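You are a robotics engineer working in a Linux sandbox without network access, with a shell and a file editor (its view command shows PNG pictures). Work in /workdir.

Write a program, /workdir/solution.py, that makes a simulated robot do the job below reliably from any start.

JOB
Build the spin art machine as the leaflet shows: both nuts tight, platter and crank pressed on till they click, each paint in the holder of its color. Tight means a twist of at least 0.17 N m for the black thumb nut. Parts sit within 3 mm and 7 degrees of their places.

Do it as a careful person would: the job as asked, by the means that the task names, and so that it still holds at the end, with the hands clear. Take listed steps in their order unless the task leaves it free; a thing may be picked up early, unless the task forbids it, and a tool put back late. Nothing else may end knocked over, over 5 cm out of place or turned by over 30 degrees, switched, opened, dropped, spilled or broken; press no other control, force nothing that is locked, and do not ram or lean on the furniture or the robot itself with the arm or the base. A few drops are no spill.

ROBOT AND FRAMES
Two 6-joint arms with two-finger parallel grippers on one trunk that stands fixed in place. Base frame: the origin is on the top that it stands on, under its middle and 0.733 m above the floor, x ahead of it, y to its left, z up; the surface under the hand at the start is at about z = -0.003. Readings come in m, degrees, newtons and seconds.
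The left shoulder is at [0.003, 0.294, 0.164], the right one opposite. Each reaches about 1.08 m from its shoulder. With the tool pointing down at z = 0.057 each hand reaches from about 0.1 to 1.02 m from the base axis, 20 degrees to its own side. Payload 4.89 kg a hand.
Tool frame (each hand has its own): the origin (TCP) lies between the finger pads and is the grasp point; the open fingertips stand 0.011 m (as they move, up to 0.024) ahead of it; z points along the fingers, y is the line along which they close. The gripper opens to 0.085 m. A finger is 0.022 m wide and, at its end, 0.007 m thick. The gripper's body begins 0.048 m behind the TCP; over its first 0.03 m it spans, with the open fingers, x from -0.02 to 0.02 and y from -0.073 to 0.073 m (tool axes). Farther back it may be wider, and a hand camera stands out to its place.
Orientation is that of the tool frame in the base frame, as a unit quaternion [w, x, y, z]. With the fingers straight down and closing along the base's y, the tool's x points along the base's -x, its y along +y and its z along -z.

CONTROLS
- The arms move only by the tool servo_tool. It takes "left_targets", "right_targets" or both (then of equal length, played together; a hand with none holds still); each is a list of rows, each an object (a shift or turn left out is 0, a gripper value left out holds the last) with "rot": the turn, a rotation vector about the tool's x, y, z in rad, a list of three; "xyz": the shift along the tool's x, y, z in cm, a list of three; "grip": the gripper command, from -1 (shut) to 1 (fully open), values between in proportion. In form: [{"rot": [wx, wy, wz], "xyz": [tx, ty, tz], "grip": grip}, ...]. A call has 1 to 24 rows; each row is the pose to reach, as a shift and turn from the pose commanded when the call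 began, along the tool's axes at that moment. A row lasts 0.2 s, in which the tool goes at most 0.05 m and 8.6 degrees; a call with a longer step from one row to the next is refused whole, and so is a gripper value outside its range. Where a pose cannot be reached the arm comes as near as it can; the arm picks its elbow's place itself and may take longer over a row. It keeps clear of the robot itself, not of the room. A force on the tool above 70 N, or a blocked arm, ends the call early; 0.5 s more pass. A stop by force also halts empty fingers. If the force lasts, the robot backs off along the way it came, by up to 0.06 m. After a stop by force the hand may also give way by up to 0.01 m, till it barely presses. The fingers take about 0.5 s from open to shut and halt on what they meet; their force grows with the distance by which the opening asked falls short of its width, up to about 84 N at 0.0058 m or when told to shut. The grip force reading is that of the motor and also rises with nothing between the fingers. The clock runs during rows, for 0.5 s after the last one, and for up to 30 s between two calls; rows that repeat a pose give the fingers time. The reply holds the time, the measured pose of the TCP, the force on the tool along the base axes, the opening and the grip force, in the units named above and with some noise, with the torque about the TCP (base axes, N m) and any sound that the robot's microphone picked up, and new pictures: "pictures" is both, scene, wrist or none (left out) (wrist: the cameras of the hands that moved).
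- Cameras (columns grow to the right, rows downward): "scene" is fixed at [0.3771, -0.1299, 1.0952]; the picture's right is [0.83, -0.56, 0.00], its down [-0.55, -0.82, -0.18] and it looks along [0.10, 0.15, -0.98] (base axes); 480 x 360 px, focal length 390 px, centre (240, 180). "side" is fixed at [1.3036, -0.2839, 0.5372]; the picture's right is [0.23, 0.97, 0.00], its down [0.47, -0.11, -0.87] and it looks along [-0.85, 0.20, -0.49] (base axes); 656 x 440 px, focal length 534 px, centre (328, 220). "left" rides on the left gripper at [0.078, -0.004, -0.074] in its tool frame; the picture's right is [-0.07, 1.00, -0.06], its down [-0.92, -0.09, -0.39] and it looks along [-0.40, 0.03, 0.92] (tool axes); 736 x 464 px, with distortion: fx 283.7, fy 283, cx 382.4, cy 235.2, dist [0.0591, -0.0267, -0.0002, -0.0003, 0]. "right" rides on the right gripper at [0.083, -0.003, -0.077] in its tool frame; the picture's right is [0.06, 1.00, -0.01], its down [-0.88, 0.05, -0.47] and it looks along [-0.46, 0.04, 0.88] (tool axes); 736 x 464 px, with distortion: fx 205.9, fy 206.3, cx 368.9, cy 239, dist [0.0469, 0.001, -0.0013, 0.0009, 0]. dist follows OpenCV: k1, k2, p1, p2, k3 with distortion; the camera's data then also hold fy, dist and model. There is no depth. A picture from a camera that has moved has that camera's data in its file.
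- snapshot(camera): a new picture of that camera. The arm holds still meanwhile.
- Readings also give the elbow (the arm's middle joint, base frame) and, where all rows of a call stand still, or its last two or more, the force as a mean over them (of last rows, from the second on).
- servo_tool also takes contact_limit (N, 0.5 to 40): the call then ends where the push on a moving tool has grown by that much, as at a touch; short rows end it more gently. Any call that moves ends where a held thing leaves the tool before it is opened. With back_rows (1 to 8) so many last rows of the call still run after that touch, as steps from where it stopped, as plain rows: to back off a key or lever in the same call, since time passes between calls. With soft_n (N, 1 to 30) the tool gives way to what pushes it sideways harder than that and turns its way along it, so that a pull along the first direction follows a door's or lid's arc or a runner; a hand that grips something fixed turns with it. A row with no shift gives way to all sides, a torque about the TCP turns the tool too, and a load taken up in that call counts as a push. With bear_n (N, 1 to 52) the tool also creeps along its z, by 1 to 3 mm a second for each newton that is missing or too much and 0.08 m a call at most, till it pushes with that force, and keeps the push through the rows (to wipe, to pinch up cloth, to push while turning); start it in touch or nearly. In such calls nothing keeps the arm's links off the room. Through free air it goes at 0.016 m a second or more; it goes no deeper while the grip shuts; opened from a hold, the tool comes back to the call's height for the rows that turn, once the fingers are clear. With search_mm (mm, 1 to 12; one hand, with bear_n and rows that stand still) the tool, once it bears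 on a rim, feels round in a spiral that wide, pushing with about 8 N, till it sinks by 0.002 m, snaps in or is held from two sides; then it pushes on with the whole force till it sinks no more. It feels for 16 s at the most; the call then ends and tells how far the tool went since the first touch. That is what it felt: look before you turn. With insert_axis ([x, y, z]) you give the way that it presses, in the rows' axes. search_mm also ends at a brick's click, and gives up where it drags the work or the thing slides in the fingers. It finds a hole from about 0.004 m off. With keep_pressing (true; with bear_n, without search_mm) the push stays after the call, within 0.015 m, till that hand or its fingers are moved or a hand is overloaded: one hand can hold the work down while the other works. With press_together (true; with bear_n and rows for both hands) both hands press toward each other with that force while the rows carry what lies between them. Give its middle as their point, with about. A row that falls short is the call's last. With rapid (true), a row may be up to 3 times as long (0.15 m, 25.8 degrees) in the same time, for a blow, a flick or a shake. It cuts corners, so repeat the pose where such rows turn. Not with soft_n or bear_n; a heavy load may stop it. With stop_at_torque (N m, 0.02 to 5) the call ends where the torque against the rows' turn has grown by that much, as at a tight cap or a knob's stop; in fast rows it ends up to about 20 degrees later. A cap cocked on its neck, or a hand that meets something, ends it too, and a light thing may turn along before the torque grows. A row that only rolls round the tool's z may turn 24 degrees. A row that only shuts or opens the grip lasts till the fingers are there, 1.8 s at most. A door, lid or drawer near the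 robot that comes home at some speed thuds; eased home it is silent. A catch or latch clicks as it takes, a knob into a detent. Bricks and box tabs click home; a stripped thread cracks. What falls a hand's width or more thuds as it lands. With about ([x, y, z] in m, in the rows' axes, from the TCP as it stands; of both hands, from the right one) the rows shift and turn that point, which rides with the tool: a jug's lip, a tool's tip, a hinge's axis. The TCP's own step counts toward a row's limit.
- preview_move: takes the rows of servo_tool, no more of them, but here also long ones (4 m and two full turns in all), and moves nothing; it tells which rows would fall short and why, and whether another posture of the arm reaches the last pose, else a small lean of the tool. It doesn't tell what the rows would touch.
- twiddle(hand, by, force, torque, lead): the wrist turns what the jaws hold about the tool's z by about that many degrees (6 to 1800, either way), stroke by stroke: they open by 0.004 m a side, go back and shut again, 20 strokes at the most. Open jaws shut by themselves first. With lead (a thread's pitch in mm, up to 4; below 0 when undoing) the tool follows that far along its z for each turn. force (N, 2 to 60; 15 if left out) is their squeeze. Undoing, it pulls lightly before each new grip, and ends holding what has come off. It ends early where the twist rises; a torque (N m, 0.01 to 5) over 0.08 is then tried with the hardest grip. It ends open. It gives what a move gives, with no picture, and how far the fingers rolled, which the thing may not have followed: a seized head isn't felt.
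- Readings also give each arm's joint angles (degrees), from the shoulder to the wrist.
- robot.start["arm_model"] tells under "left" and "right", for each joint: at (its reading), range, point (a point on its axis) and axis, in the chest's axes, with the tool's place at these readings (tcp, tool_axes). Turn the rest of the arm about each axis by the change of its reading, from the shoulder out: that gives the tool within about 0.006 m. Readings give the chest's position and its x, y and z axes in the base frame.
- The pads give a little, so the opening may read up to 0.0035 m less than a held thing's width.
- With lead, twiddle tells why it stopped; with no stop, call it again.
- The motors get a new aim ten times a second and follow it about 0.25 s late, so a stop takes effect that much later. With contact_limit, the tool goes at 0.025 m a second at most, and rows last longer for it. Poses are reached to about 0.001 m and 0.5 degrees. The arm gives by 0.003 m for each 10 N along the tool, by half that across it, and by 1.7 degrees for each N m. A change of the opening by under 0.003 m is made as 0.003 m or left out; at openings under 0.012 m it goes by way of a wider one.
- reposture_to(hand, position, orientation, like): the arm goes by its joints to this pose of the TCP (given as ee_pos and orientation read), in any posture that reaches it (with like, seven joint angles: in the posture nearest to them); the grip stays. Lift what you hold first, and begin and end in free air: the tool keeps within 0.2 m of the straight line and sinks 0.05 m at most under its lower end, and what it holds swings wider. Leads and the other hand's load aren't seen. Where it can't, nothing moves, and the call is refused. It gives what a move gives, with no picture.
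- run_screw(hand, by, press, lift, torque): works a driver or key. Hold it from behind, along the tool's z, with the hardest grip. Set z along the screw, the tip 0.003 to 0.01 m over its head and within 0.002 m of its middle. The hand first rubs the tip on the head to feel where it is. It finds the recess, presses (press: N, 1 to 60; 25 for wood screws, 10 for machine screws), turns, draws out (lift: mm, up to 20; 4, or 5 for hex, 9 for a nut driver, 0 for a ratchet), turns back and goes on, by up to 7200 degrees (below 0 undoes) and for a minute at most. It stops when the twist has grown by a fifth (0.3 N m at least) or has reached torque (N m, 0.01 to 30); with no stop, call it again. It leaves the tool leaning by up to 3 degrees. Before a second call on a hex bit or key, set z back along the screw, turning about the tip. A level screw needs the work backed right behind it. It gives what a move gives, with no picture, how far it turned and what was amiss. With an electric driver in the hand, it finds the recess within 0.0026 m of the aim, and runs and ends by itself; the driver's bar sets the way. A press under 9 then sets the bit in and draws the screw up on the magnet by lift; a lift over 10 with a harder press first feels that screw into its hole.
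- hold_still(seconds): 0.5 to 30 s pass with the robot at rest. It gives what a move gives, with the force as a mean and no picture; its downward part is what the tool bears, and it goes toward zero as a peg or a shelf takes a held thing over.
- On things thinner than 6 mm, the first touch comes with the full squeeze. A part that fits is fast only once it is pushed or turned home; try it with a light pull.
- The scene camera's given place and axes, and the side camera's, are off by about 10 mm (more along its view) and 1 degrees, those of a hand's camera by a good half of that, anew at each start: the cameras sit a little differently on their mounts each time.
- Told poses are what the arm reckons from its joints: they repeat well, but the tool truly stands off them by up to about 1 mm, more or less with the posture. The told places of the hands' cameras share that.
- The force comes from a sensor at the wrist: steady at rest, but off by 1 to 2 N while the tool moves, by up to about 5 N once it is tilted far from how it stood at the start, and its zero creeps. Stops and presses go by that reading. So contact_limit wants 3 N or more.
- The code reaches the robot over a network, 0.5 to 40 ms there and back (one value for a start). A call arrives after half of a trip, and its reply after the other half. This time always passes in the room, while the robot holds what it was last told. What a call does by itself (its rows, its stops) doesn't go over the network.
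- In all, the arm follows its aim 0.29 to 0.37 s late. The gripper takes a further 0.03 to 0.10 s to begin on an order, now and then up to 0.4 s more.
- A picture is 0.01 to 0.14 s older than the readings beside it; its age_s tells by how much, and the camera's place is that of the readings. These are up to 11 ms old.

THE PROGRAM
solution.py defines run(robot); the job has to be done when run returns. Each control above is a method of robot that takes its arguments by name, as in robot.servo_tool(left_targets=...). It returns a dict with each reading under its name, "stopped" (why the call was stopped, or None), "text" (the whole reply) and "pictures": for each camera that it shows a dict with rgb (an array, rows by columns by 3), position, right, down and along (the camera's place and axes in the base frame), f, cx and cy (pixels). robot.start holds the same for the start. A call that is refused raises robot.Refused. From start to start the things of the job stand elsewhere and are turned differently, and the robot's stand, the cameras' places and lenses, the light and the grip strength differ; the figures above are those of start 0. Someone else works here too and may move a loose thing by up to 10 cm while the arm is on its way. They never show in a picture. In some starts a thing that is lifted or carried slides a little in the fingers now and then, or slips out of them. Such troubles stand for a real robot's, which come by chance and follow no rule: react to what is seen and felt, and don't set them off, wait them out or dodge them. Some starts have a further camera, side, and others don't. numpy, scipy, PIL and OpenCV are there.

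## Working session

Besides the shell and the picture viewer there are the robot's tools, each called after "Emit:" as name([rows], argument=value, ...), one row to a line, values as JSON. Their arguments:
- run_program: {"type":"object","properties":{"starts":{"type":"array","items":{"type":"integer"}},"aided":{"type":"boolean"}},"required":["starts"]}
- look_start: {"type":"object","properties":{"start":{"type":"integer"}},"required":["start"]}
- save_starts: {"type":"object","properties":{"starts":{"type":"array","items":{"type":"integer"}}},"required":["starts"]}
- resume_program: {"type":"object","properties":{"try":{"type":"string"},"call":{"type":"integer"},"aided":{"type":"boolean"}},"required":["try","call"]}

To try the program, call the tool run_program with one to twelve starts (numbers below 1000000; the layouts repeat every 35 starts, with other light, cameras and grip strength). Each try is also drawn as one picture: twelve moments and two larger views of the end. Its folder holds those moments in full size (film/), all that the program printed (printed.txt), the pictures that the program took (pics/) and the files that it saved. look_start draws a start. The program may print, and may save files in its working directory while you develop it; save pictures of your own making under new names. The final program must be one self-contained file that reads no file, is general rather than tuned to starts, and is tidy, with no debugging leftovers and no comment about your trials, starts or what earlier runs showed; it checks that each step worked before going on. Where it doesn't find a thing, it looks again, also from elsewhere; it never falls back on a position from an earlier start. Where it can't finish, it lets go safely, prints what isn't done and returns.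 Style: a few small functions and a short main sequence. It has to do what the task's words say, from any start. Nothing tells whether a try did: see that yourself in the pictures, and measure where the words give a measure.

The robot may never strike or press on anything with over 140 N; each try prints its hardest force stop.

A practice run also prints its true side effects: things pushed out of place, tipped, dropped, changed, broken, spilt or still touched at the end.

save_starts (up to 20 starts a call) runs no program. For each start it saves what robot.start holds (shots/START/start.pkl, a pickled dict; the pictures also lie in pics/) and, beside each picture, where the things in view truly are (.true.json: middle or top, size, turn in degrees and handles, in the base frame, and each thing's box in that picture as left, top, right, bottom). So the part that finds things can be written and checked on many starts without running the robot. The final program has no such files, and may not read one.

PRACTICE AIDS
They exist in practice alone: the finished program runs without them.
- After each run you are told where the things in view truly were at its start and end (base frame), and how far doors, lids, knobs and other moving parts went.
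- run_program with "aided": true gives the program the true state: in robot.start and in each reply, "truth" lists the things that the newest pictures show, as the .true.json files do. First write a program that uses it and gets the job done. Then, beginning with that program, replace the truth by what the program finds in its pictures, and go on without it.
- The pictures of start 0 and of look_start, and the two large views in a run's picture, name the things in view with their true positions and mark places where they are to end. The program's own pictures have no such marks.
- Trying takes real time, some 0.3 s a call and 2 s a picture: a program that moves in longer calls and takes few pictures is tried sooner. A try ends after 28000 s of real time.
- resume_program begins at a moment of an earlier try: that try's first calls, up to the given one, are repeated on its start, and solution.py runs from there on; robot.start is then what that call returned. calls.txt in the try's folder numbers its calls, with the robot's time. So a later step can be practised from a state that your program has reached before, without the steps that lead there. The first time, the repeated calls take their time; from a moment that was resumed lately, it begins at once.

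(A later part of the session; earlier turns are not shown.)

Emit:
run_program(starts=[175,177,180,184,188,195,198,201,203,205,207,209])

```text
start 175: the program ran to its end; ended at 1797 s after 665 calls; force stops 0; side effects: none; picture: runs/021_start175/film.png
truly, at the start (base frame, m): spin art base middle [0.417, -0.105, 0.042], turned 133.0 degrees; purple gear middle [0.763, -0.341, 0.037], turned -92.0 degrees; green gear middle [0.519, -0.31, 0.024], turned -52.0 degrees; orange gear middle [0.629, -0.385, 0.037], turned -52.0 degrees; gear bridge middle [0.527, -0.003, 0.014], turned 132.0 degrees; splash guard middle [0.174, 0.106, 0.023], turned 100.0 degrees; red paint dropper middle [0.112, 0.186, 0.037], turned -142.0 degrees; yellow paint dropper middle [0.265, -0.12, 0.037], turned 41.0 degrees; blue paint dropper middle [0.269, 0.288, 0.037], turned 160.0 degrees; black thumb nut middle [0.714, -0.121, 0.017], turned 7.0 degrees; black thumb nut middle [0.398, 0.157, 0.017], turned 133.0 degrees; white platter middle [0.176, 0.266, 0.02], turned 119.0 degrees; red crank middle [0.802, -0.281, 0.017], turned 133.0 degrees; spin art leaflet middle [0.264, -0.317, 0.13], turned 130.0 degrees; grey work board middle [0.45, -0.075, 0.003], turned 133.0 degrees
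truly, at the end (base frame, m): spin art base middle [0.415, -0.105, 0.042], turned 133.0 degrees; purple gear middle [0.366, -0.08, 0.052], turned 158.0 degrees; green gear middle [0.402, -0.117, 0.039], turned -27.0 degrees; orange gear middle [0.436, -0.155, 0.052], turned -69.0 degrees; gear bridge middle [0.4, -0.117, 0.059], turned -47.0 degrees; splash guard middle [0.366, -0.08, 0.078], turned -81.0 degrees; red paint dropper middle [0.515, -0.14, 0.052], turned 66.0 degrees; yellow paint dropper middle [0.485, -0.109, 0.052], turned 54.0 degrees; blue paint dropper middle [0.457, -0.079, 0.052], turned -7.0 degrees; black thumb nut middle [0.489, -0.212, 0.071], turned 38.0 degrees; black thumb nut middle [0.313, -0.023, 0.071], turned -169.0 degrees; white platter middle [0.366, -0.08, 0.085], turned -157.0 degrees; red crank middle [0.426, -0.144, 0.089], turned 133.0 degrees
Trying again: something slipped out of the left hand
Trying again: the crank is out of reach
Trying again: the crank is out of reach
Trying again: the crank is out of reach
Trying again: the crank is out of reach
Trying again: the crank is out of reach
The spin art machine is built.

start 177: the program ran to its end; ended at 1293 s after 549 calls; force stops 0; side effects: none; picture: runs/021_start177/film.png
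truly, at the start (base frame, m): spin art base middle [0.534, -0.066, 0.036], turned 86.0 degrees; purple gear middle [0.694, -0.374, 0.032], turned -94.0 degrees; green gear middle [0.436, -0.318, 0.018], turned 142.0 degrees; orange gear middle [0.461, -0.443, 0.032], turned -127.0 degrees; gear bridge middle [0.684, -0.077, 0.007], turned 85.0 degrees; splash guard middle [0.511, 0.18, 0.017], turned 10.0 degrees; red paint dropper middle [0.724, 0.243, 0.032], turned 117.0 degrees; yellow paint dropper middle [0.753, 0.026, 0.032], turned -123.0 degrees; blue paint dropper middle [0.804, 0.173, 0.002], turned -98.0 degrees; black thumb nut middle [0.731, -0.085, 0.01], turned -133.0 degrees; black thumb nut middle [0.665, 0.355, 0.01], turned 62.0 degrees; white platter middle [0.744, 0.356, 0.014], turned -14.0 degrees; red crank middle [0.691, -0.416, 0.011], turned 9.0 degrees; grey work board middle [0.579, -0.069, -0.003], turned 86.0 degrees; spin art leaflet middle [0.247, 0.04, 0.123], turned 82.0 degrees
truly, at the end (base frame, m): spin art base middle [0.541, -0.075, 0.036], turned 79.0 degrees; purple gear middle [0.533, -0.018, 0.047], turned -117.0 degrees; green gear middle [0.522, -0.071, 0.033], turned -138.0 degrees; orange gear middle [0.512, -0.123, 0.047], turned -170.0 degrees; gear bridge middle [0.523, -0.07, 0.054], turned 79.0 degrees; splash guard middle [0.533, -0.019, 0.074], turned 25.0 degrees; red paint dropper middle [0.572, -0.18, 0.047], turned 120.0 degrees; yellow paint dropper middle [0.581, -0.137, 0.047], turned -180.0 degrees; blue paint dropper middle [0.589, -0.094, 0.047], turned -22.0 degrees; black thumb nut middle [0.496, -0.202, 0.067], turned 144.0 degrees; black thumb nut middle [0.548, 0.06, 0.067], turned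 -136.0 degrees; white platter middle [0.533, -0.018, 0.082], turned -23.0 degrees; red crank middle [0.516, -0.108, 0.085], turned 76.0 degrees
The spin art machine is built.

start 180: the program ran to its end; ended at 1304 s after 545 calls; force stops 0; side effects: none; picture: runs/021_start180/film.png
truly, at the start (base frame, m): spin art base middle [0.43, -0.066, 0.038], turned 141.0 degrees; purple gear middle [0.529, 0.116, 0.034], turned -15.0 degrees; green gear middle [0.594, -0.346, 0.02], turned -89.0 degrees; orange gear middle [0.785, -0.291, 0.034], turned 146.0 degrees; gear bridge middle [0.525, 0.051, 0.011], turned 140.0 degrees; splash guard middle [0.182, 0.072, 0.02], turned -171.0 degrees; red paint dropper middle [0.064, 0.119, 0.034], turned -75.0 degrees; yellow paint dropper middle [0.303, 0.134, 0.034], turned 141.0 degrees; blue paint dropper middle [0.437, 0.182, 0.034], turned -167.0 degrees; black thumb nut middle [0.59, 0.08, 0.013], turned -106.0 degrees; black thumb nut middle [0.473, 0.155, 0.013], turned -155.0 degrees; white platter middle [0.101, 0.23, 0.015], turned -140.0 degrees; red crank middle [0.648, -0.287, 0.014], turned -21.0 degrees; spin art leaflet middle [0.223, -0.263, 0.127], turned 137.0 degrees; grey work board middle [0.459, -0.031, 0.0], turned 141.0 degrees
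truly, at the end (base frame, m): spin art base middle [0.432, -0.057, 0.038], turned 143.0 degrees; purple gear middle [0.381, -0.042, 0.049], turned -134.0 degrees; green gear middle [0.422, -0.072, 0.035], turned 44.0 degrees; orange gear middle [0.462, -0.103, 0.049], turned 154.0 degrees; gear bridge middle [0.421, -0.073, 0.055], turned -37.0 degrees; splash guard middle [0.381, -0.042, 0.074], turned 33.0 degrees; red paint dropper middle [0.535, -0.074, 0.049], turned -36.0 degrees; yellow paint dropper middle [0.502, -0.049, 0.049], turned 104.0 degrees; blue paint dropper middle [0.469, -0.024, 0.049], turned 67.0 degrees; black thumb nut middle [0.523, -0.148, 0.067], turned 31.0 degrees; black thumb nut middle [0.319, 0.004, 0.067], turned -76.0 degrees; white platter middle [0.381, -0.042, 0.081], turned -9.0 degrees; red crank middle [0.45, -0.094, 0.085], turned 143.0 degrees
The spin art machine is built.

start 184: the program ran to its end; ended at 1337 s after 593 calls; force stops 0; side effects: none; picture: runs/021_start184/film.png
truly, at the start (base frame, m): spin art base middle [0.517, 0.01, 0.043], turned 89.0 degrees; purple gear middle [0.571, -0.407, 0.039], turned 177.0 degrees; green gear middle [0.482, -0.218, 0.025], turned 0.0 degrees; orange gear middle [0.543, -0.335, 0.039], turned 96.0 degrees; gear bridge middle [0.667, 0.008, 0.015], turned 88.0 degrees; splash guard middle [0.476, 0.249, 0.024], turned -158.0 degrees; red paint dropper middle [0.447, 0.374, 0.039], turned -36.0 degrees; yellow paint dropper middle [0.418, 0.153, 0.039], turned 65.0 degrees; blue paint dropper middle [0.619, 0.387, 0.039], turned 90.0 degrees; black thumb nut middle [0.753, -0.09, 0.009], turned -84.0 degrees; black thumb nut middle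 [0.727, 0.377, 0.017], turned -133.0 degrees; white platter middle [0.556, 0.412, 0.022], turned 44.0 degrees; red crank middle [0.728, -0.354, 0.012], turned -129.0 degrees; grey work board middle [0.562, 0.01, 0.004], turned 89.0 degrees; spin art leaflet middle [0.219, 0.064, 0.13], turned 102.0 degrees
truly, at the end (base frame, m): spin art base middle [0.518, 0.009, 0.043], turned 88.0 degrees; purple gear middle [0.5, 0.062, 0.054], turned -161.0 degrees; green gear middle [0.499, 0.009, 0.04], turned -63.0 degrees; orange gear middle [0.497, -0.043, 0.054], turned -146.0 degrees; gear bridge middle [0.499, 0.01, 0.061], turned 88.0 degrees; splash guard middle [0.5, 0.062, 0.08], turned -130.0 degrees; red paint dropper middle [0.565, -0.089, 0.054], turned 7.0 degrees; yellow paint dropper middle [0.567, -0.046, 0.054], turned -162.0 degrees; blue paint dropper middle [0.568, -0.003, 0.054], turned 29.0 degrees; black thumb nut middle [0.494, -0.123, 0.073], turned -115.0 degrees; black thumb nut middle [0.502, 0.141, 0.073], turned 162.0 degrees; white platter middle [0.5, 0.062, 0.088], turned 69.0 degrees; red crank middle [0.497, -0.028, 0.092], turned 89.0 degrees
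Trying again: something slipped out of the right hand
The spin art machine is built.

start 188: the program ran to its end; ended at 1459 s after 631 calls; force stops 0; side effects: sa crank on the floor; picture: runs/021_start188/film.png
truly, at the start (base frame, m): spin art base middle [0.506, -0.056, 0.039], turned 91.0 degrees; purple gear middle [0.715, -0.327, 0.035], turned 84.0 degrees; green gear middle [0.567, 0.33, 0.02], turned 11.0 degrees; orange gear middle [0.47, -0.405, 0.035], turned 46.0 degrees; gear bridge middle [0.656, -0.053, 0.01], turned 90.0 degrees; splash guard middle [0.47, 0.236, 0.02], turned -57.0 degrees; red paint dropper middle [0.41, 0.317, 0.035], turned 38.0 degrees; yellow paint dropper middle [0.348, 0.089, 0.005], turned -90.0 degrees; blue paint dropper middle [0.636, 0.356, 0.035], turned 120.0 degrees; black thumb nut middle [0.674, -0.374, 0.013], turned -123.0 degrees; black thumb nut middle [0.726, 0.293, 0.001], turned 59.0 degrees; white platter middle [0.397, -0.262, 0.018], turned -143.0 degrees; red crank middle [0.641, -0.468, 0.013], turned 76.0 degrees; grey work board middle [0.551, -0.055, -0.001], turned 91.0 degrees
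truly, at the end (base frame, m): spin art base middle [0.506, -0.057, 0.039], turned 91.0 degrees; purple gear middle [0.485, -0.003, 0.051], turned -104.0 degrees; green gear middle [0.487, -0.057, 0.036], turned 12.0 degrees; orange gear middle [0.488, -0.111, 0.051], turned 92.0 degrees; gear bridge middle [0.487, -0.058, 0.057], turned -89.0 degrees; splash guard middle [0.485, -0.004, 0.077], turned -40.0 degrees; red paint dropper middle [0.411, 0.317, 0.035], turned 38.0 degrees; yellow paint dropper middle [0.348, 0.089, 0.005], turned -90.0 degrees; blue paint dropper middle [0.637, 0.356, 0.035], turned 120.0 degrees; black thumb nut middle [0.49, -0.193, 0.07], turned 59.0 degrees; black thumb nut middle [0.483, 0.079, 0.07], turned 156.0 degrees; white platter middle [0.397, -0.262, 0.018], turned -143.0 degrees; red crank middle [0.564, -0.48, -0.729], turned -32.0 degrees
Trying again: something slipped out of the right hand
Giving up: the crank is not to be found
Not done: crank, platter, red paint, yellow paint, blue paint.

start 195: the program ran to its end; ended at 1543 s after 606 calls; force stops 0; side effects: none; picture: runs/021_start195/film.png
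truly, at the start (base frame, m): spin art base middle [0.458, -0.065, 0.035], turned 91.0 degrees; purple gear middle [0.473, -0.396, 0.031], turned 69.0 degrees; green gear middle [0.462, -0.278, 0.017], turned 139.0 degrees; orange gear middle [0.555, -0.409, 0.031], turned 100.0 degrees; gear bridge middle [0.655, -0.058, 0.007], turned 92.0 degrees; splash guard middle [0.441, 0.193, 0.017], turned -135.0 degrees; red paint dropper middle [0.683, 0.363, 0.031], turned 8.0 degrees; yellow paint dropper middle [0.487, 0.418, 0.002], turned 10.0 degrees; blue paint dropper middle [0.679, 0.293, 0.031], turned 122.0 degrees; black thumb nut middle [0.733, -0.335, 0.01], turned -54.0 degrees; black thumb nut middle [0.708, 0.109, 0.01], turned 59.0 degrees; white platter middle [0.412, 0.311, 0.015], turned 132.0 degrees; red crank middle [0.69, -0.389, 0.01], turned -101.0 degrees; spin art leaflet middle [0.216, -0.137, 0.123], turned 88.0 degrees; grey work board middle [0.551, -0.064, -0.004], turned 93.0 degrees
truly, at the end (base frame, m): spin art base middle [0.458, -0.065, 0.035], turned 90.0 degrees; purple gear middle [0.438, -0.014, 0.046], turned -127.0 degrees; green gear middle [0.439, -0.066, 0.032], turned 65.0 degrees; orange gear middle [0.439, -0.117, 0.046], turned 71.0 degrees; gear bridge middle [0.439, -0.066, 0.053], turned -90.0 degrees; splash guard middle [0.438, -0.014, 0.071], turned -120.0 degrees; red paint dropper middle [0.507, -0.16, 0.046], turned 83.0 degrees; yellow paint dropper middle [0.507, -0.118, 0.046], turned 168.0 degrees; blue paint dropper middle [0.507, -0.075, 0.046], turned -133.0 degrees; black thumb nut middle [0.44, -0.195, 0.065], turned 5.0 degrees; black thumb nut middle [0.438, 0.064, 0.065], turned 176.0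 degrees; white platter middle [0.438, -0.014, 0.079], turned 102.0 degrees; red crank middle [0.439, -0.102, 0.083], turned 89.0 degrees
Trying again: the crank cannot be held right
The spin art machine is built.

start 198: the program ran to its end; ended at 1472 s after 594 calls; force stops 0; side effects: none; picture: runs/021_start198/film.png
truly, at the start (base frame, m): spin art base middle [0.446, 0.026, 0.035], turned -89.0 degrees; purple gear middle [0.707, 0.044, 0.031], turned 174.0 degrees; green gear middle [0.429, -0.202, 0.017], turned -149.0 degrees; orange gear middle [0.531, -0.422, 0.02], turned 14.0 degrees; gear bridge middle [0.648, 0.031, 0.007], turned 91.0 degrees; splash guard middle [0.447, 0.296, 0.017], turned -99.0 degrees; red paint dropper middle [0.605, 0.38, 0.031], turned 146.0 degrees; yellow paint dropper middle [0.704, 0.149, 0.031], turned 19.0 degrees; blue paint dropper middle [0.618, 0.305, 0.031], turned 92.0 degrees; black thumb nut middle [0.712, -0.289, 0.01], turned -158.0 degrees; black thumb nut middle [0.502, 0.483, -0.002], turned 120.0 degrees; white platter middle [0.686, 0.387, 0.015], turned 58.0 degrees; red crank middle [0.721, -0.131, 0.01], turned 125.0 degrees; grey work board middle [0.543, 0.027, -0.004], turned 92.0 degrees
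truly, at the end (base frame, m): spin art base middle [0.441, 0.025, 0.035], turned -90.0 degrees; purple gear middle [0.461, -0.027, 0.046], turned -148.0 degrees; green gear middle [0.46, 0.025, 0.032], turned 114.0 degrees; orange gear middle [0.46, 0.077, 0.046], turned -45.0 degrees; gear bridge middle [0.461, 0.025, 0.053], turned 90.0 degrees; splash guard middle [0.46, -0.027, 0.072], turned 156.0 degrees; red paint dropper middle [0.391, 0.121, 0.046], turned 26.0 degrees; yellow paint dropper middle [0.391, 0.078, 0.046], turned 139.0 degrees; blue paint dropper middle [0.392, 0.035, 0.046], turned 48.0 degrees; black thumb nut middle [0.461, -0.106, 0.065], turned -71.0 degrees; black thumb nut middle [0.46, 0.157, 0.065], turned -46.0 degrees; white platter middle [0.461, -0.027, 0.08], turned -92.0 degrees; red crank middle [0.46, 0.062, 0.084], turned -89.0 degrees
The spin art machine is built.

start 201: the program ran to its end; ended at 1346 s after 567 calls; force stops 0; side effects: none; picture: runs/021_start201/film.png
truly, at the start (base frame, m): spin art base middle [0.495, -0.007, 0.044], turned 85.0 degrees; purple gear middle [0.603, -0.32, 0.04], turned -61.0 degrees; green gear middle [0.382, -0.275, 0.026], turned 12.0 degrees; orange gear middle [0.519, -0.431, 0.04], turned 51.0 degrees; gear bridge middle [0.644, -0.021, 0.016], turned 84.0 degrees; splash guard middle [0.469, 0.259, 0.026], turned 143.0 degrees; red paint dropper middle [0.429, 0.358, 0.04], turned 48.0 degrees; yellow paint dropper middle [0.731, 0.228, 0.04], turned -109.0 degrees; blue paint dropper middle [0.723, 0.308, 0.04], turned 73.0 degrees; black thumb nut middle [0.692, -0.172, 0.019], turned 110.0 degrees; black thumb nut middle [0.708, 0.118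, 0.019], turned 23.0 degrees; white platter middle [0.619, 0.423, 0.022], turned -167.0 degrees; red crank middle [0.663, -0.391, 0.019], turned 173.0 degrees; grey work board middle [0.54, -0.011, 0.006], turned 85.0 degrees; spin art leaflet middle [0.19, -0.071, 0.132], turned 86.0 degrees
truly, at the end (base frame, m): spin art base middle [0.499, -0.007, 0.044], turned 85.0 degrees; purple gear middle [0.485, 0.046, 0.055], turned 90.0 degrees; green gear middle [0.48, -0.005, 0.041], turned -16.0 degrees; orange gear middle [0.475, -0.056, 0.055], turned 15.0 degrees; gear bridge middle [0.48, -0.005, 0.062], turned -95.0 degrees; splash guard middle [0.485, 0.047, 0.08], turned 169.0 degrees; red paint dropper middle [0.539, -0.105, 0.055], turned -18.0 degrees; yellow paint dropper middle [0.542, -0.063, 0.055], turned -144.0 degrees; blue paint dropper middle [0.546, -0.02, 0.055], turned -22.0 degrees; black thumb nut middle [0.467, -0.133, 0.074], turned -125.0 degrees; black thumb nut middle [0.492, 0.123, 0.074], turned -29.0 degrees; white platter middle [0.485, 0.046, 0.088], turned -158.0 degrees; red crank middle [0.477, -0.041, 0.092], turned 84.0 degrees
The spin art machine is built.

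start 203: the program ran to its end; ended at 1348 s after 557 calls; force stops 0; side effects: none; picture: runs/021_start203/film.png
truly, at the start (base frame, m): spin art base middle [0.525, -0.046, 0.043], turned 85.0 degrees; purple gear middle [0.625, -0.444, 0.039], turned -102.0 degrees; green gear middle [0.411, -0.314, 0.025], turned 38.0 degrees; orange gear middle [0.412, -0.424, 0.039], turned -68.0 degrees; gear bridge middle [0.675, -0.06, 0.015], turned 84.0 degrees; splash guard middle [0.534, 0.188, 0.025], turned -67.0 degrees; red paint dropper middle [0.562, 0.282, 0.039], turned 97.0 degrees; yellow paint dropper middle [0.577, 0.321, 0.039], turned -68.0 degrees; blue paint dropper middle [0.784, 0.104, 0.01], turned 91.0 degrees; black thumb nut middle [0.639, -0.35, 0.018], turned 50.0 degrees; black thumb nut middle [0.461, 0.328, 0.018], turned -96.0 degrees; white platter middle [0.669, 0.369, 0.023], turned 25.0 degrees; red crank middle [0.723, -0.356, 0.015], turned 29.0 degrees; grey work board middle [0.57, -0.05, 0.005], turned 85.0 degrees; spin art leaflet middle [0.262, 0.03, 0.131], turned 87.0 degrees
truly, at the end (base frame, m): spin art base middle [0.525, -0.046, 0.043], turned 85.0 degrees; purple gear middle [0.511, 0.007, 0.054], turned -17.0 degrees; green gear middle [0.506, -0.044, 0.04], turned 153.0 degrees; orange gear middle [0.502, -0.095, 0.054], turned -163.0 degrees; gear bridge middle [0.507, -0.043, 0.061], turned 85.0 degrees; splash guard middle [0.51, 0.007, 0.08], turned -42.0 degrees; red paint dropper middle [0.566, -0.144, 0.054], turned 3.0 degrees; yellow paint dropper middle [0.569, -0.102, 0.054], turned 98.0 degrees; blue paint dropper middle [0.573, -0.059, 0.054], turned -129.0 degrees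; black thumb nut middle [0.494, -0.173, 0.073], turned 89.0 degrees; black thumb nut middle [0.518, 0.085, 0.073], turned -104.0 degrees; white platter middle [0.511, 0.007, 0.087], turned 155.0 degrees; red crank middle [0.503, -0.08, 0.091], turned 86.0 degrees
Trying again: the crank has slid in the fingers
Trying again: something slipped out of the left hand
The spin art machine is built.

start 205: the program ran to its end; ended at 1515 s after 586 calls; force stops 0; side effects: none; picture: runs/021_start205/film.png
truly, at the start (base frame, m): spin art base middle [0.465, -0.108, 0.042], turned 136.0 degrees; purple gear middle [0.844, -0.184, 0.038], turned 141.0 degrees; green gear middle [0.193, 0.227, 0.024], turned 62.0 degrees; orange gear middle [0.762, -0.393, 0.038], turned 139.0 degrees; gear bridge middle [0.569, 0.0, 0.014], turned 135.0 degrees; splash guard middle [0.25, 0.045, 0.023], turned 2.0 degrees; red paint dropper middle [0.296, 0.255, 0.038], turned -54.0 degrees; yellow paint dropper middle [0.148, 0.101, 0.038], turned 134.0 degrees; blue paint dropper middle [0.376, 0.265, 0.038], turned -89.0 degrees; black thumb nut middle [0.867, -0.268, 0.017], turned 109.0 degrees; black thumb nut middle [0.23, 0.3, 0.009], turned -134.0 degrees; white platter middle [0.598, -0.346, 0.022], turned -150.0 degrees; red crank middle [0.84, -0.332, 0.015], turned 136.0 degrees; spin art leaflet middle [0.275, -0.326, 0.13], turned 133.0 degrees; grey work board middle [0.496, -0.076, 0.003], turned 136.0 degrees
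truly, at the end (base frame, m): spin art base middle [0.464, -0.113, 0.042], turned 136.0 degrees; purple gear middle [0.414, -0.091, 0.053], turned 24.0 degrees; green gear middle [0.451, -0.127, 0.039], turned -57.0 degrees; orange gear middle [0.488, -0.161, 0.053], turned 19.0 degrees; gear bridge middle [0.451, -0.126, 0.059], turned -43.0 degrees; splash guard middle [0.414, -0.091, 0.078], turned 170.0 degrees; red paint dropper middle [0.565, -0.142, 0.053], turned -128.0 degrees; yellow paint dropper middle [0.535, -0.114, 0.053], turned -59.0 degrees; blue paint dropper middle [0.504, -0.084, 0.053], turned -41.0 degrees; black thumb nut middle [0.544, -0.215, 0.071], turned 44.0 degrees; black thumb nut middle [0.357, -0.038, 0.071], turned 26.0 degrees; white platter middle [0.414, -0.091, 0.086], turned -44.0 degrees; red crank middle [0.478, -0.151, 0.089], turned 134.0 degrees
The spin art machine is built.

start 207: the program ran to its end; ended at 1629 s after 687 calls; force stops 1, the hardest at 70 N; side effects: none; picture: runs/021_start207/film.png
truly, at the start (base frame, m): spin art base middle [0.433, 0.004, 0.038], turned 92.0 degrees; purple gear middle [0.635, -0.059, 0.034], turned -20.0 degrees; green gear middle [0.367, -0.207, 0.02], turned 87.0 degrees; orange gear middle [0.478, -0.445, 0.022], turned 108.0 degrees; gear bridge middle [0.583, 0.009, 0.01], turned 91.0 degrees; splash guard middle [0.374, 0.23, 0.019], turned 150.0 degrees; red paint dropper middle [0.448, 0.471, 0.004], turned 3.0 degrees; yellow paint dropper middle [0.5, 0.449, 0.022], turned 98.0 degrees; blue paint dropper middle [0.632, 0.385, 0.034], turned 61.0 degrees; black thumb nut middle [0.57, -0.313, 0.013], turned 45.0 degrees; black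 thumb nut middle [0.659, 0.072, 0.005], turned 80.0 degrees; white platter middle [0.354, 0.404, 0.017], turned -117.0 degrees; red crank middle [0.624, -0.28, 0.013], turned 144.0 degrees; grey work board middle [0.478, 0.006, -0.001], turned 92.0 degrees; spin art leaflet middle [0.174, -0.015, 0.126], turned 92.0 degrees
truly, at the end (base frame, m): spin art base middle [0.432, 0.018, 0.038], turned 92.0 degrees; purple gear middle [0.411, 0.069, 0.049], turned 27.0 degrees; green gear middle [0.414, 0.017, 0.035], turned -171.0 degrees; orange gear middle [0.416, -0.034, 0.049], turned 151.0 degrees; gear bridge middle [0.413, 0.018, 0.055], turned -88.0 degrees; splash guard middle [0.411, 0.07, 0.074], turned 170.0 degrees; red paint dropper middle [0.486, -0.075, 0.049], turned -31.0 degrees; yellow paint dropper middle [0.483, -0.032, 0.049], turned -55.0 degrees; blue paint dropper middle [0.482, 0.011, 0.049], turned -146.0 degrees; black thumb nut middle [0.418, -0.113, 0.068], turned 113.0 degrees; black thumb nut middle [0.408, 0.148, 0.068], turned 28.0 degrees; white platter middle [0.411, 0.069, 0.082], turned 156.0 degrees; red crank middle [0.415, -0.019, 0.086], turned 93.0 degrees
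Trying again: the second nut is not tight
Trying again: something slipped out of the left hand
Trying again: something slipped out of the left hand
The spin art machine is built.

start 209: the program ran to its end; ended at 1454 s after 612 calls; force stops 0; side effects: none; picture: runs/021_start209/film.png
truly, at the start (base frame, m): spin art base middle [0.491, -0.008, 0.037], turned 89.0 degrees; purple gear middle [0.645, -0.32, 0.032], turned 75.0 degrees; green gear middle [0.405, -0.35, 0.019], turned 127.0 degrees; orange gear middle [0.501, -0.459, 0.021], turned -133.0 degrees; gear bridge middle [0.641, -0.01, 0.009], turned 88.0 degrees; splash guard middle [0.452, 0.231, 0.019], turned 37.0 degrees; red paint dropper middle [0.412, 0.369, 0.032], turned 11.0 degrees; yellow paint dropper middle [0.644, 0.306, 0.032], turned -142.0 degrees; blue paint dropper middle [0.396, 0.086, 0.032], turned 94.0 degrees; black thumb nut middle [0.632, -0.377, 0.012], turned -135.0 degrees; black thumb nut middle [0.741, 0.366, 0.004], turned -96.0 degrees; white platter middle [0.582, 0.447, 0.012], turned -122.0 degrees; red crank middle [0.4, -0.262, 0.012], turned -180.0 degrees; grey work board middle [0.536, -0.008, -0.001], turned 89.0 degrees; spin art leaflet middle [0.191, -0.055, 0.125], turned 96.0 degrees; yellow round brick middle [0.399, -0.354, -0.184], turned -93.0 degrees
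truly, at the end (base frame, m): spin art base middle [0.491, -0.008, 0.037], turned 89.0 degrees; purple gear middle [0.473, 0.043, 0.047], turned -133.0 degrees; green gear middle [0.472, -0.008, 0.034], turned 65.0 degrees; orange gear middle [0.471, -0.059, 0.047], turned -138.0 degrees; gear bridge middle [0.473, -0.007, 0.054], turned -91.0 degrees; splash guard middle [0.473, 0.043, 0.072], turned 22.0 degrees; red paint dropper middle [0.538, -0.101, 0.047], turned -170.0 degrees; yellow paint dropper middle [0.538, -0.06, 0.047], turned 171.0 degrees; blue paint dropper middle [0.539, -0.018, 0.047], turned 63.0 degrees; black thumb nut middle [0.47, -0.135, 0.066], turned 75.0 degrees; black thumb nut middle [0.474, 0.12, 0.066], turned -74.0 degrees; white platter middle [0.473, 0.043, 0.08], turned 65.0 degrees; red crank middle [0.472, -0.044, 0.084], turned 89.0 degrees
The spin art machine is built.
```

```bash
cd /workdir; ls; ls runs | tail -20; wc -l dev/src/*; cat runs/021_start188/log.txt | tail -60
```

```text
dev
pics
runs
shots
solution.py
start0
020_start157
020_start158
020_start159
020_start160
020_start161
020_start162
020_start163
020_start172
021_start175
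021_start177
021_start180
021_start184
021_start188
021_start195
021_start198
021_start201
021_start203
021_start205
021_start207
021_start209
  248 dev/src/a_geom.py
  199 dev/src/b_arm.py
  323 dev/src/c_vision.py
  117 dev/src/d_parts.py
  336 dev/src/e_bench.py
  474 dev/src/f_job.py
 1697 total
 585 1349   seek crank [ 0.916 -0.442] 0.22 (array([0.4039, 0.3263, 0.0276]), 17)
 585 1349    up 0.00 any 0.00 t16
 585 1349   seek crank [ 0.9   -0.486] 0.22 (array([0.4039, 0.3263, 0.0276]), 17)
 585 1349    up 0.01 any 0.01 t162
 585 1349   seek crank [0.896 0.282] 0.22 (array([0.4039, 0.3263, 0.0276]), 17)
 585 1349    up 0.00 any 0.00 t96
 585 1349   seek crank [ 0.92  -0.366] 0.22 (array([0.4039, 0.3263, 0.0276]), 17)
 585 1349    up 0.00 any 0.01 t88
 585 1349   seek crank [0.884 0.19 ] 0.22 (array([0.4039, 0.3263, 0.0276]), 17)
 585 1349    up 0.00 any 0.00 t95
 585 1349   seek red paint [0.408 0.362] 0.00 None
 585 1349    up 0.01 any 0.01 t95
 585 1349   seek red paint [ 0.916 -0.442] 0.01 (array([ 0.9355, -0.4473,  0.0229]), 0)
 585 1349    up 0.00 any 0.01 t89
 585 1349   seek red paint [ 0.9   -0.486] 0.01 (array([ 0.9355, -0.4473,  0.0229]), 0)
 585 1349    up 0.00 any 0.00 t91
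 585 1349   seek red paint [0.896 0.282] 0.01 (array([ 0.9355, -0.4473,  0.0229]), 0)
 585 1349    up 0.11 any 0.11 t2
 585 1349   seek red paint [0.396 0.314] 0.11 (array([0.4103, 0.317 , 0.0351]), 0)
 585 1349    up 0.00 any 0.00 t88
 585 1349   seek red paint [ 0.92  -0.366] 0.11 (array([0.4103, 0.317 , 0.0351]), 0)
 585 1349    up 0.00 any 0.01 t96
 585 1349   seek red paint [0.884 0.19 ] 0.11 (array([0.4103, 0.317 , 0.0351]), 0)
 585 1349    up 0.15 any 0.59 t88
 585 1349   seek yellow paint [0.36  0.086] 0.59 (array([0.3496, 0.0898, 0.0084]), 90)
 585 1349   seek blue paint [0.636 0.354] 0.71 (array([0.6361, 0.3555, 0.035 ]), 0)
 585 1349 inspect [0.404 0.326 0.005] left cost 4 dist 0.13 [-0. -0. -1.]
 592 1368    up 0.14 any 0.22 t90
 592 1368   seek crank [0.412 0.318] 0.22 (array([0.405 , 0.3168, 0.0277]), 90)
 592 1368 inspect [ 0.526 -0.101  0.005] right cost 6 dist 0.30 [-0. -0. -1.]
 602 1389 inspect [ 0.533 -0.401  0.005] right cost 5 dist 0.30 [-0. -0. -1.]
 611 1399 inspect [0.518 0.199 0.005] left cost 5 dist 0.30 [-0. -0. -1.]
 621 1416   seek platter [ 0.412 -0.27 ] 0.76 (array([ 0.397 , -0.2621,  0.0176]), 0)
 621 1416    up 0.01 any 0.07 t88
 621 1416   seek crank [ 0.56  -0.146] 0.07 (array([ 0.5654, -0.145 ,  0.0108]), 88)
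 621 1416    up 0.12 any 0.20 t75
 621 1416   seek crank [0.908 0.066] 0.20 (array([0.916 , 0.0524, 0.0063]), 75)
 621 1416    up 0.04 any 0.09 t88
 621 1416   seek crank [ 0.912 -0.174] 0.20 (array([0.916 , 0.0524, 0.0063]), 75)
 621 1416    up 0.00 any 0.01 t144
 621 1416   seek crank [ 0.86  -0.526] 0.20 (array([0.916 , 0.0524, 0.0063]), 75)
 621 1416    up 0.00 any 0.00 t13
 621 1416   seek crank [ 0.884 -0.466] 0.20 (array([0.916 , 0.0524, 0.0063]), 75)
 621 1416    up 0.04 any 0.05 t91
 621 1416   seek crank [0.856 0.29 ] 0.20 (array([0.916 , 0.0524, 0.0063]), 75)
 621 1416    up 0.03 any 0.04 t20
 621 1416   seek crank [0.856 0.266] 0.20 (array([0.916 , 0.0524, 0.0063]), 75)
 621 1416   seek red paint [0.412 0.318] 0.74 (array([0.4099, 0.3172, 0.035 ]), 0)
 621 1416    up 0.18 any 0.64 t88
 621 1416   seek yellow paint [0.36  0.086] 0.64 (array([0.3484, 0.089 , 0.0072]), 90)
 621 1416   seek blue paint [0.636 0.354] 0.67 (array([0.6363, 0.3557, 0.0347]), 0)
 621 1416 inspect [0.916 0.052 0.005] left cost 22 dist 0.18 [ 0.64 -0.   -0.77]
 629 1434    up 0.07 any 0.16 t110
 629 1434   seek crank [ 0.864 -0.01 ] 0.16 (array([0.8536, 0.0051, 0.014 ]), 110)
 629 1434    up 0.02 any 0.10 t63
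 629 1434   seek crank [0.904 0.11 ] 0.16 (array([0.8536, 0.0051, 0.014 ]), 110)
 629 1434    up 0.05 any 0.07 t126
 629 1434   seek crank [0.908 0.07 ] 0.16 (array([0.8536, 0.0051, 0.014 ]), 110)
 629 1434    up 0.06 any 0.13 t110
 629 1434   seek crank [0.864 0.046] 0.16 (array([0.8536, 0.0051, 0.014 ]), 110)
```

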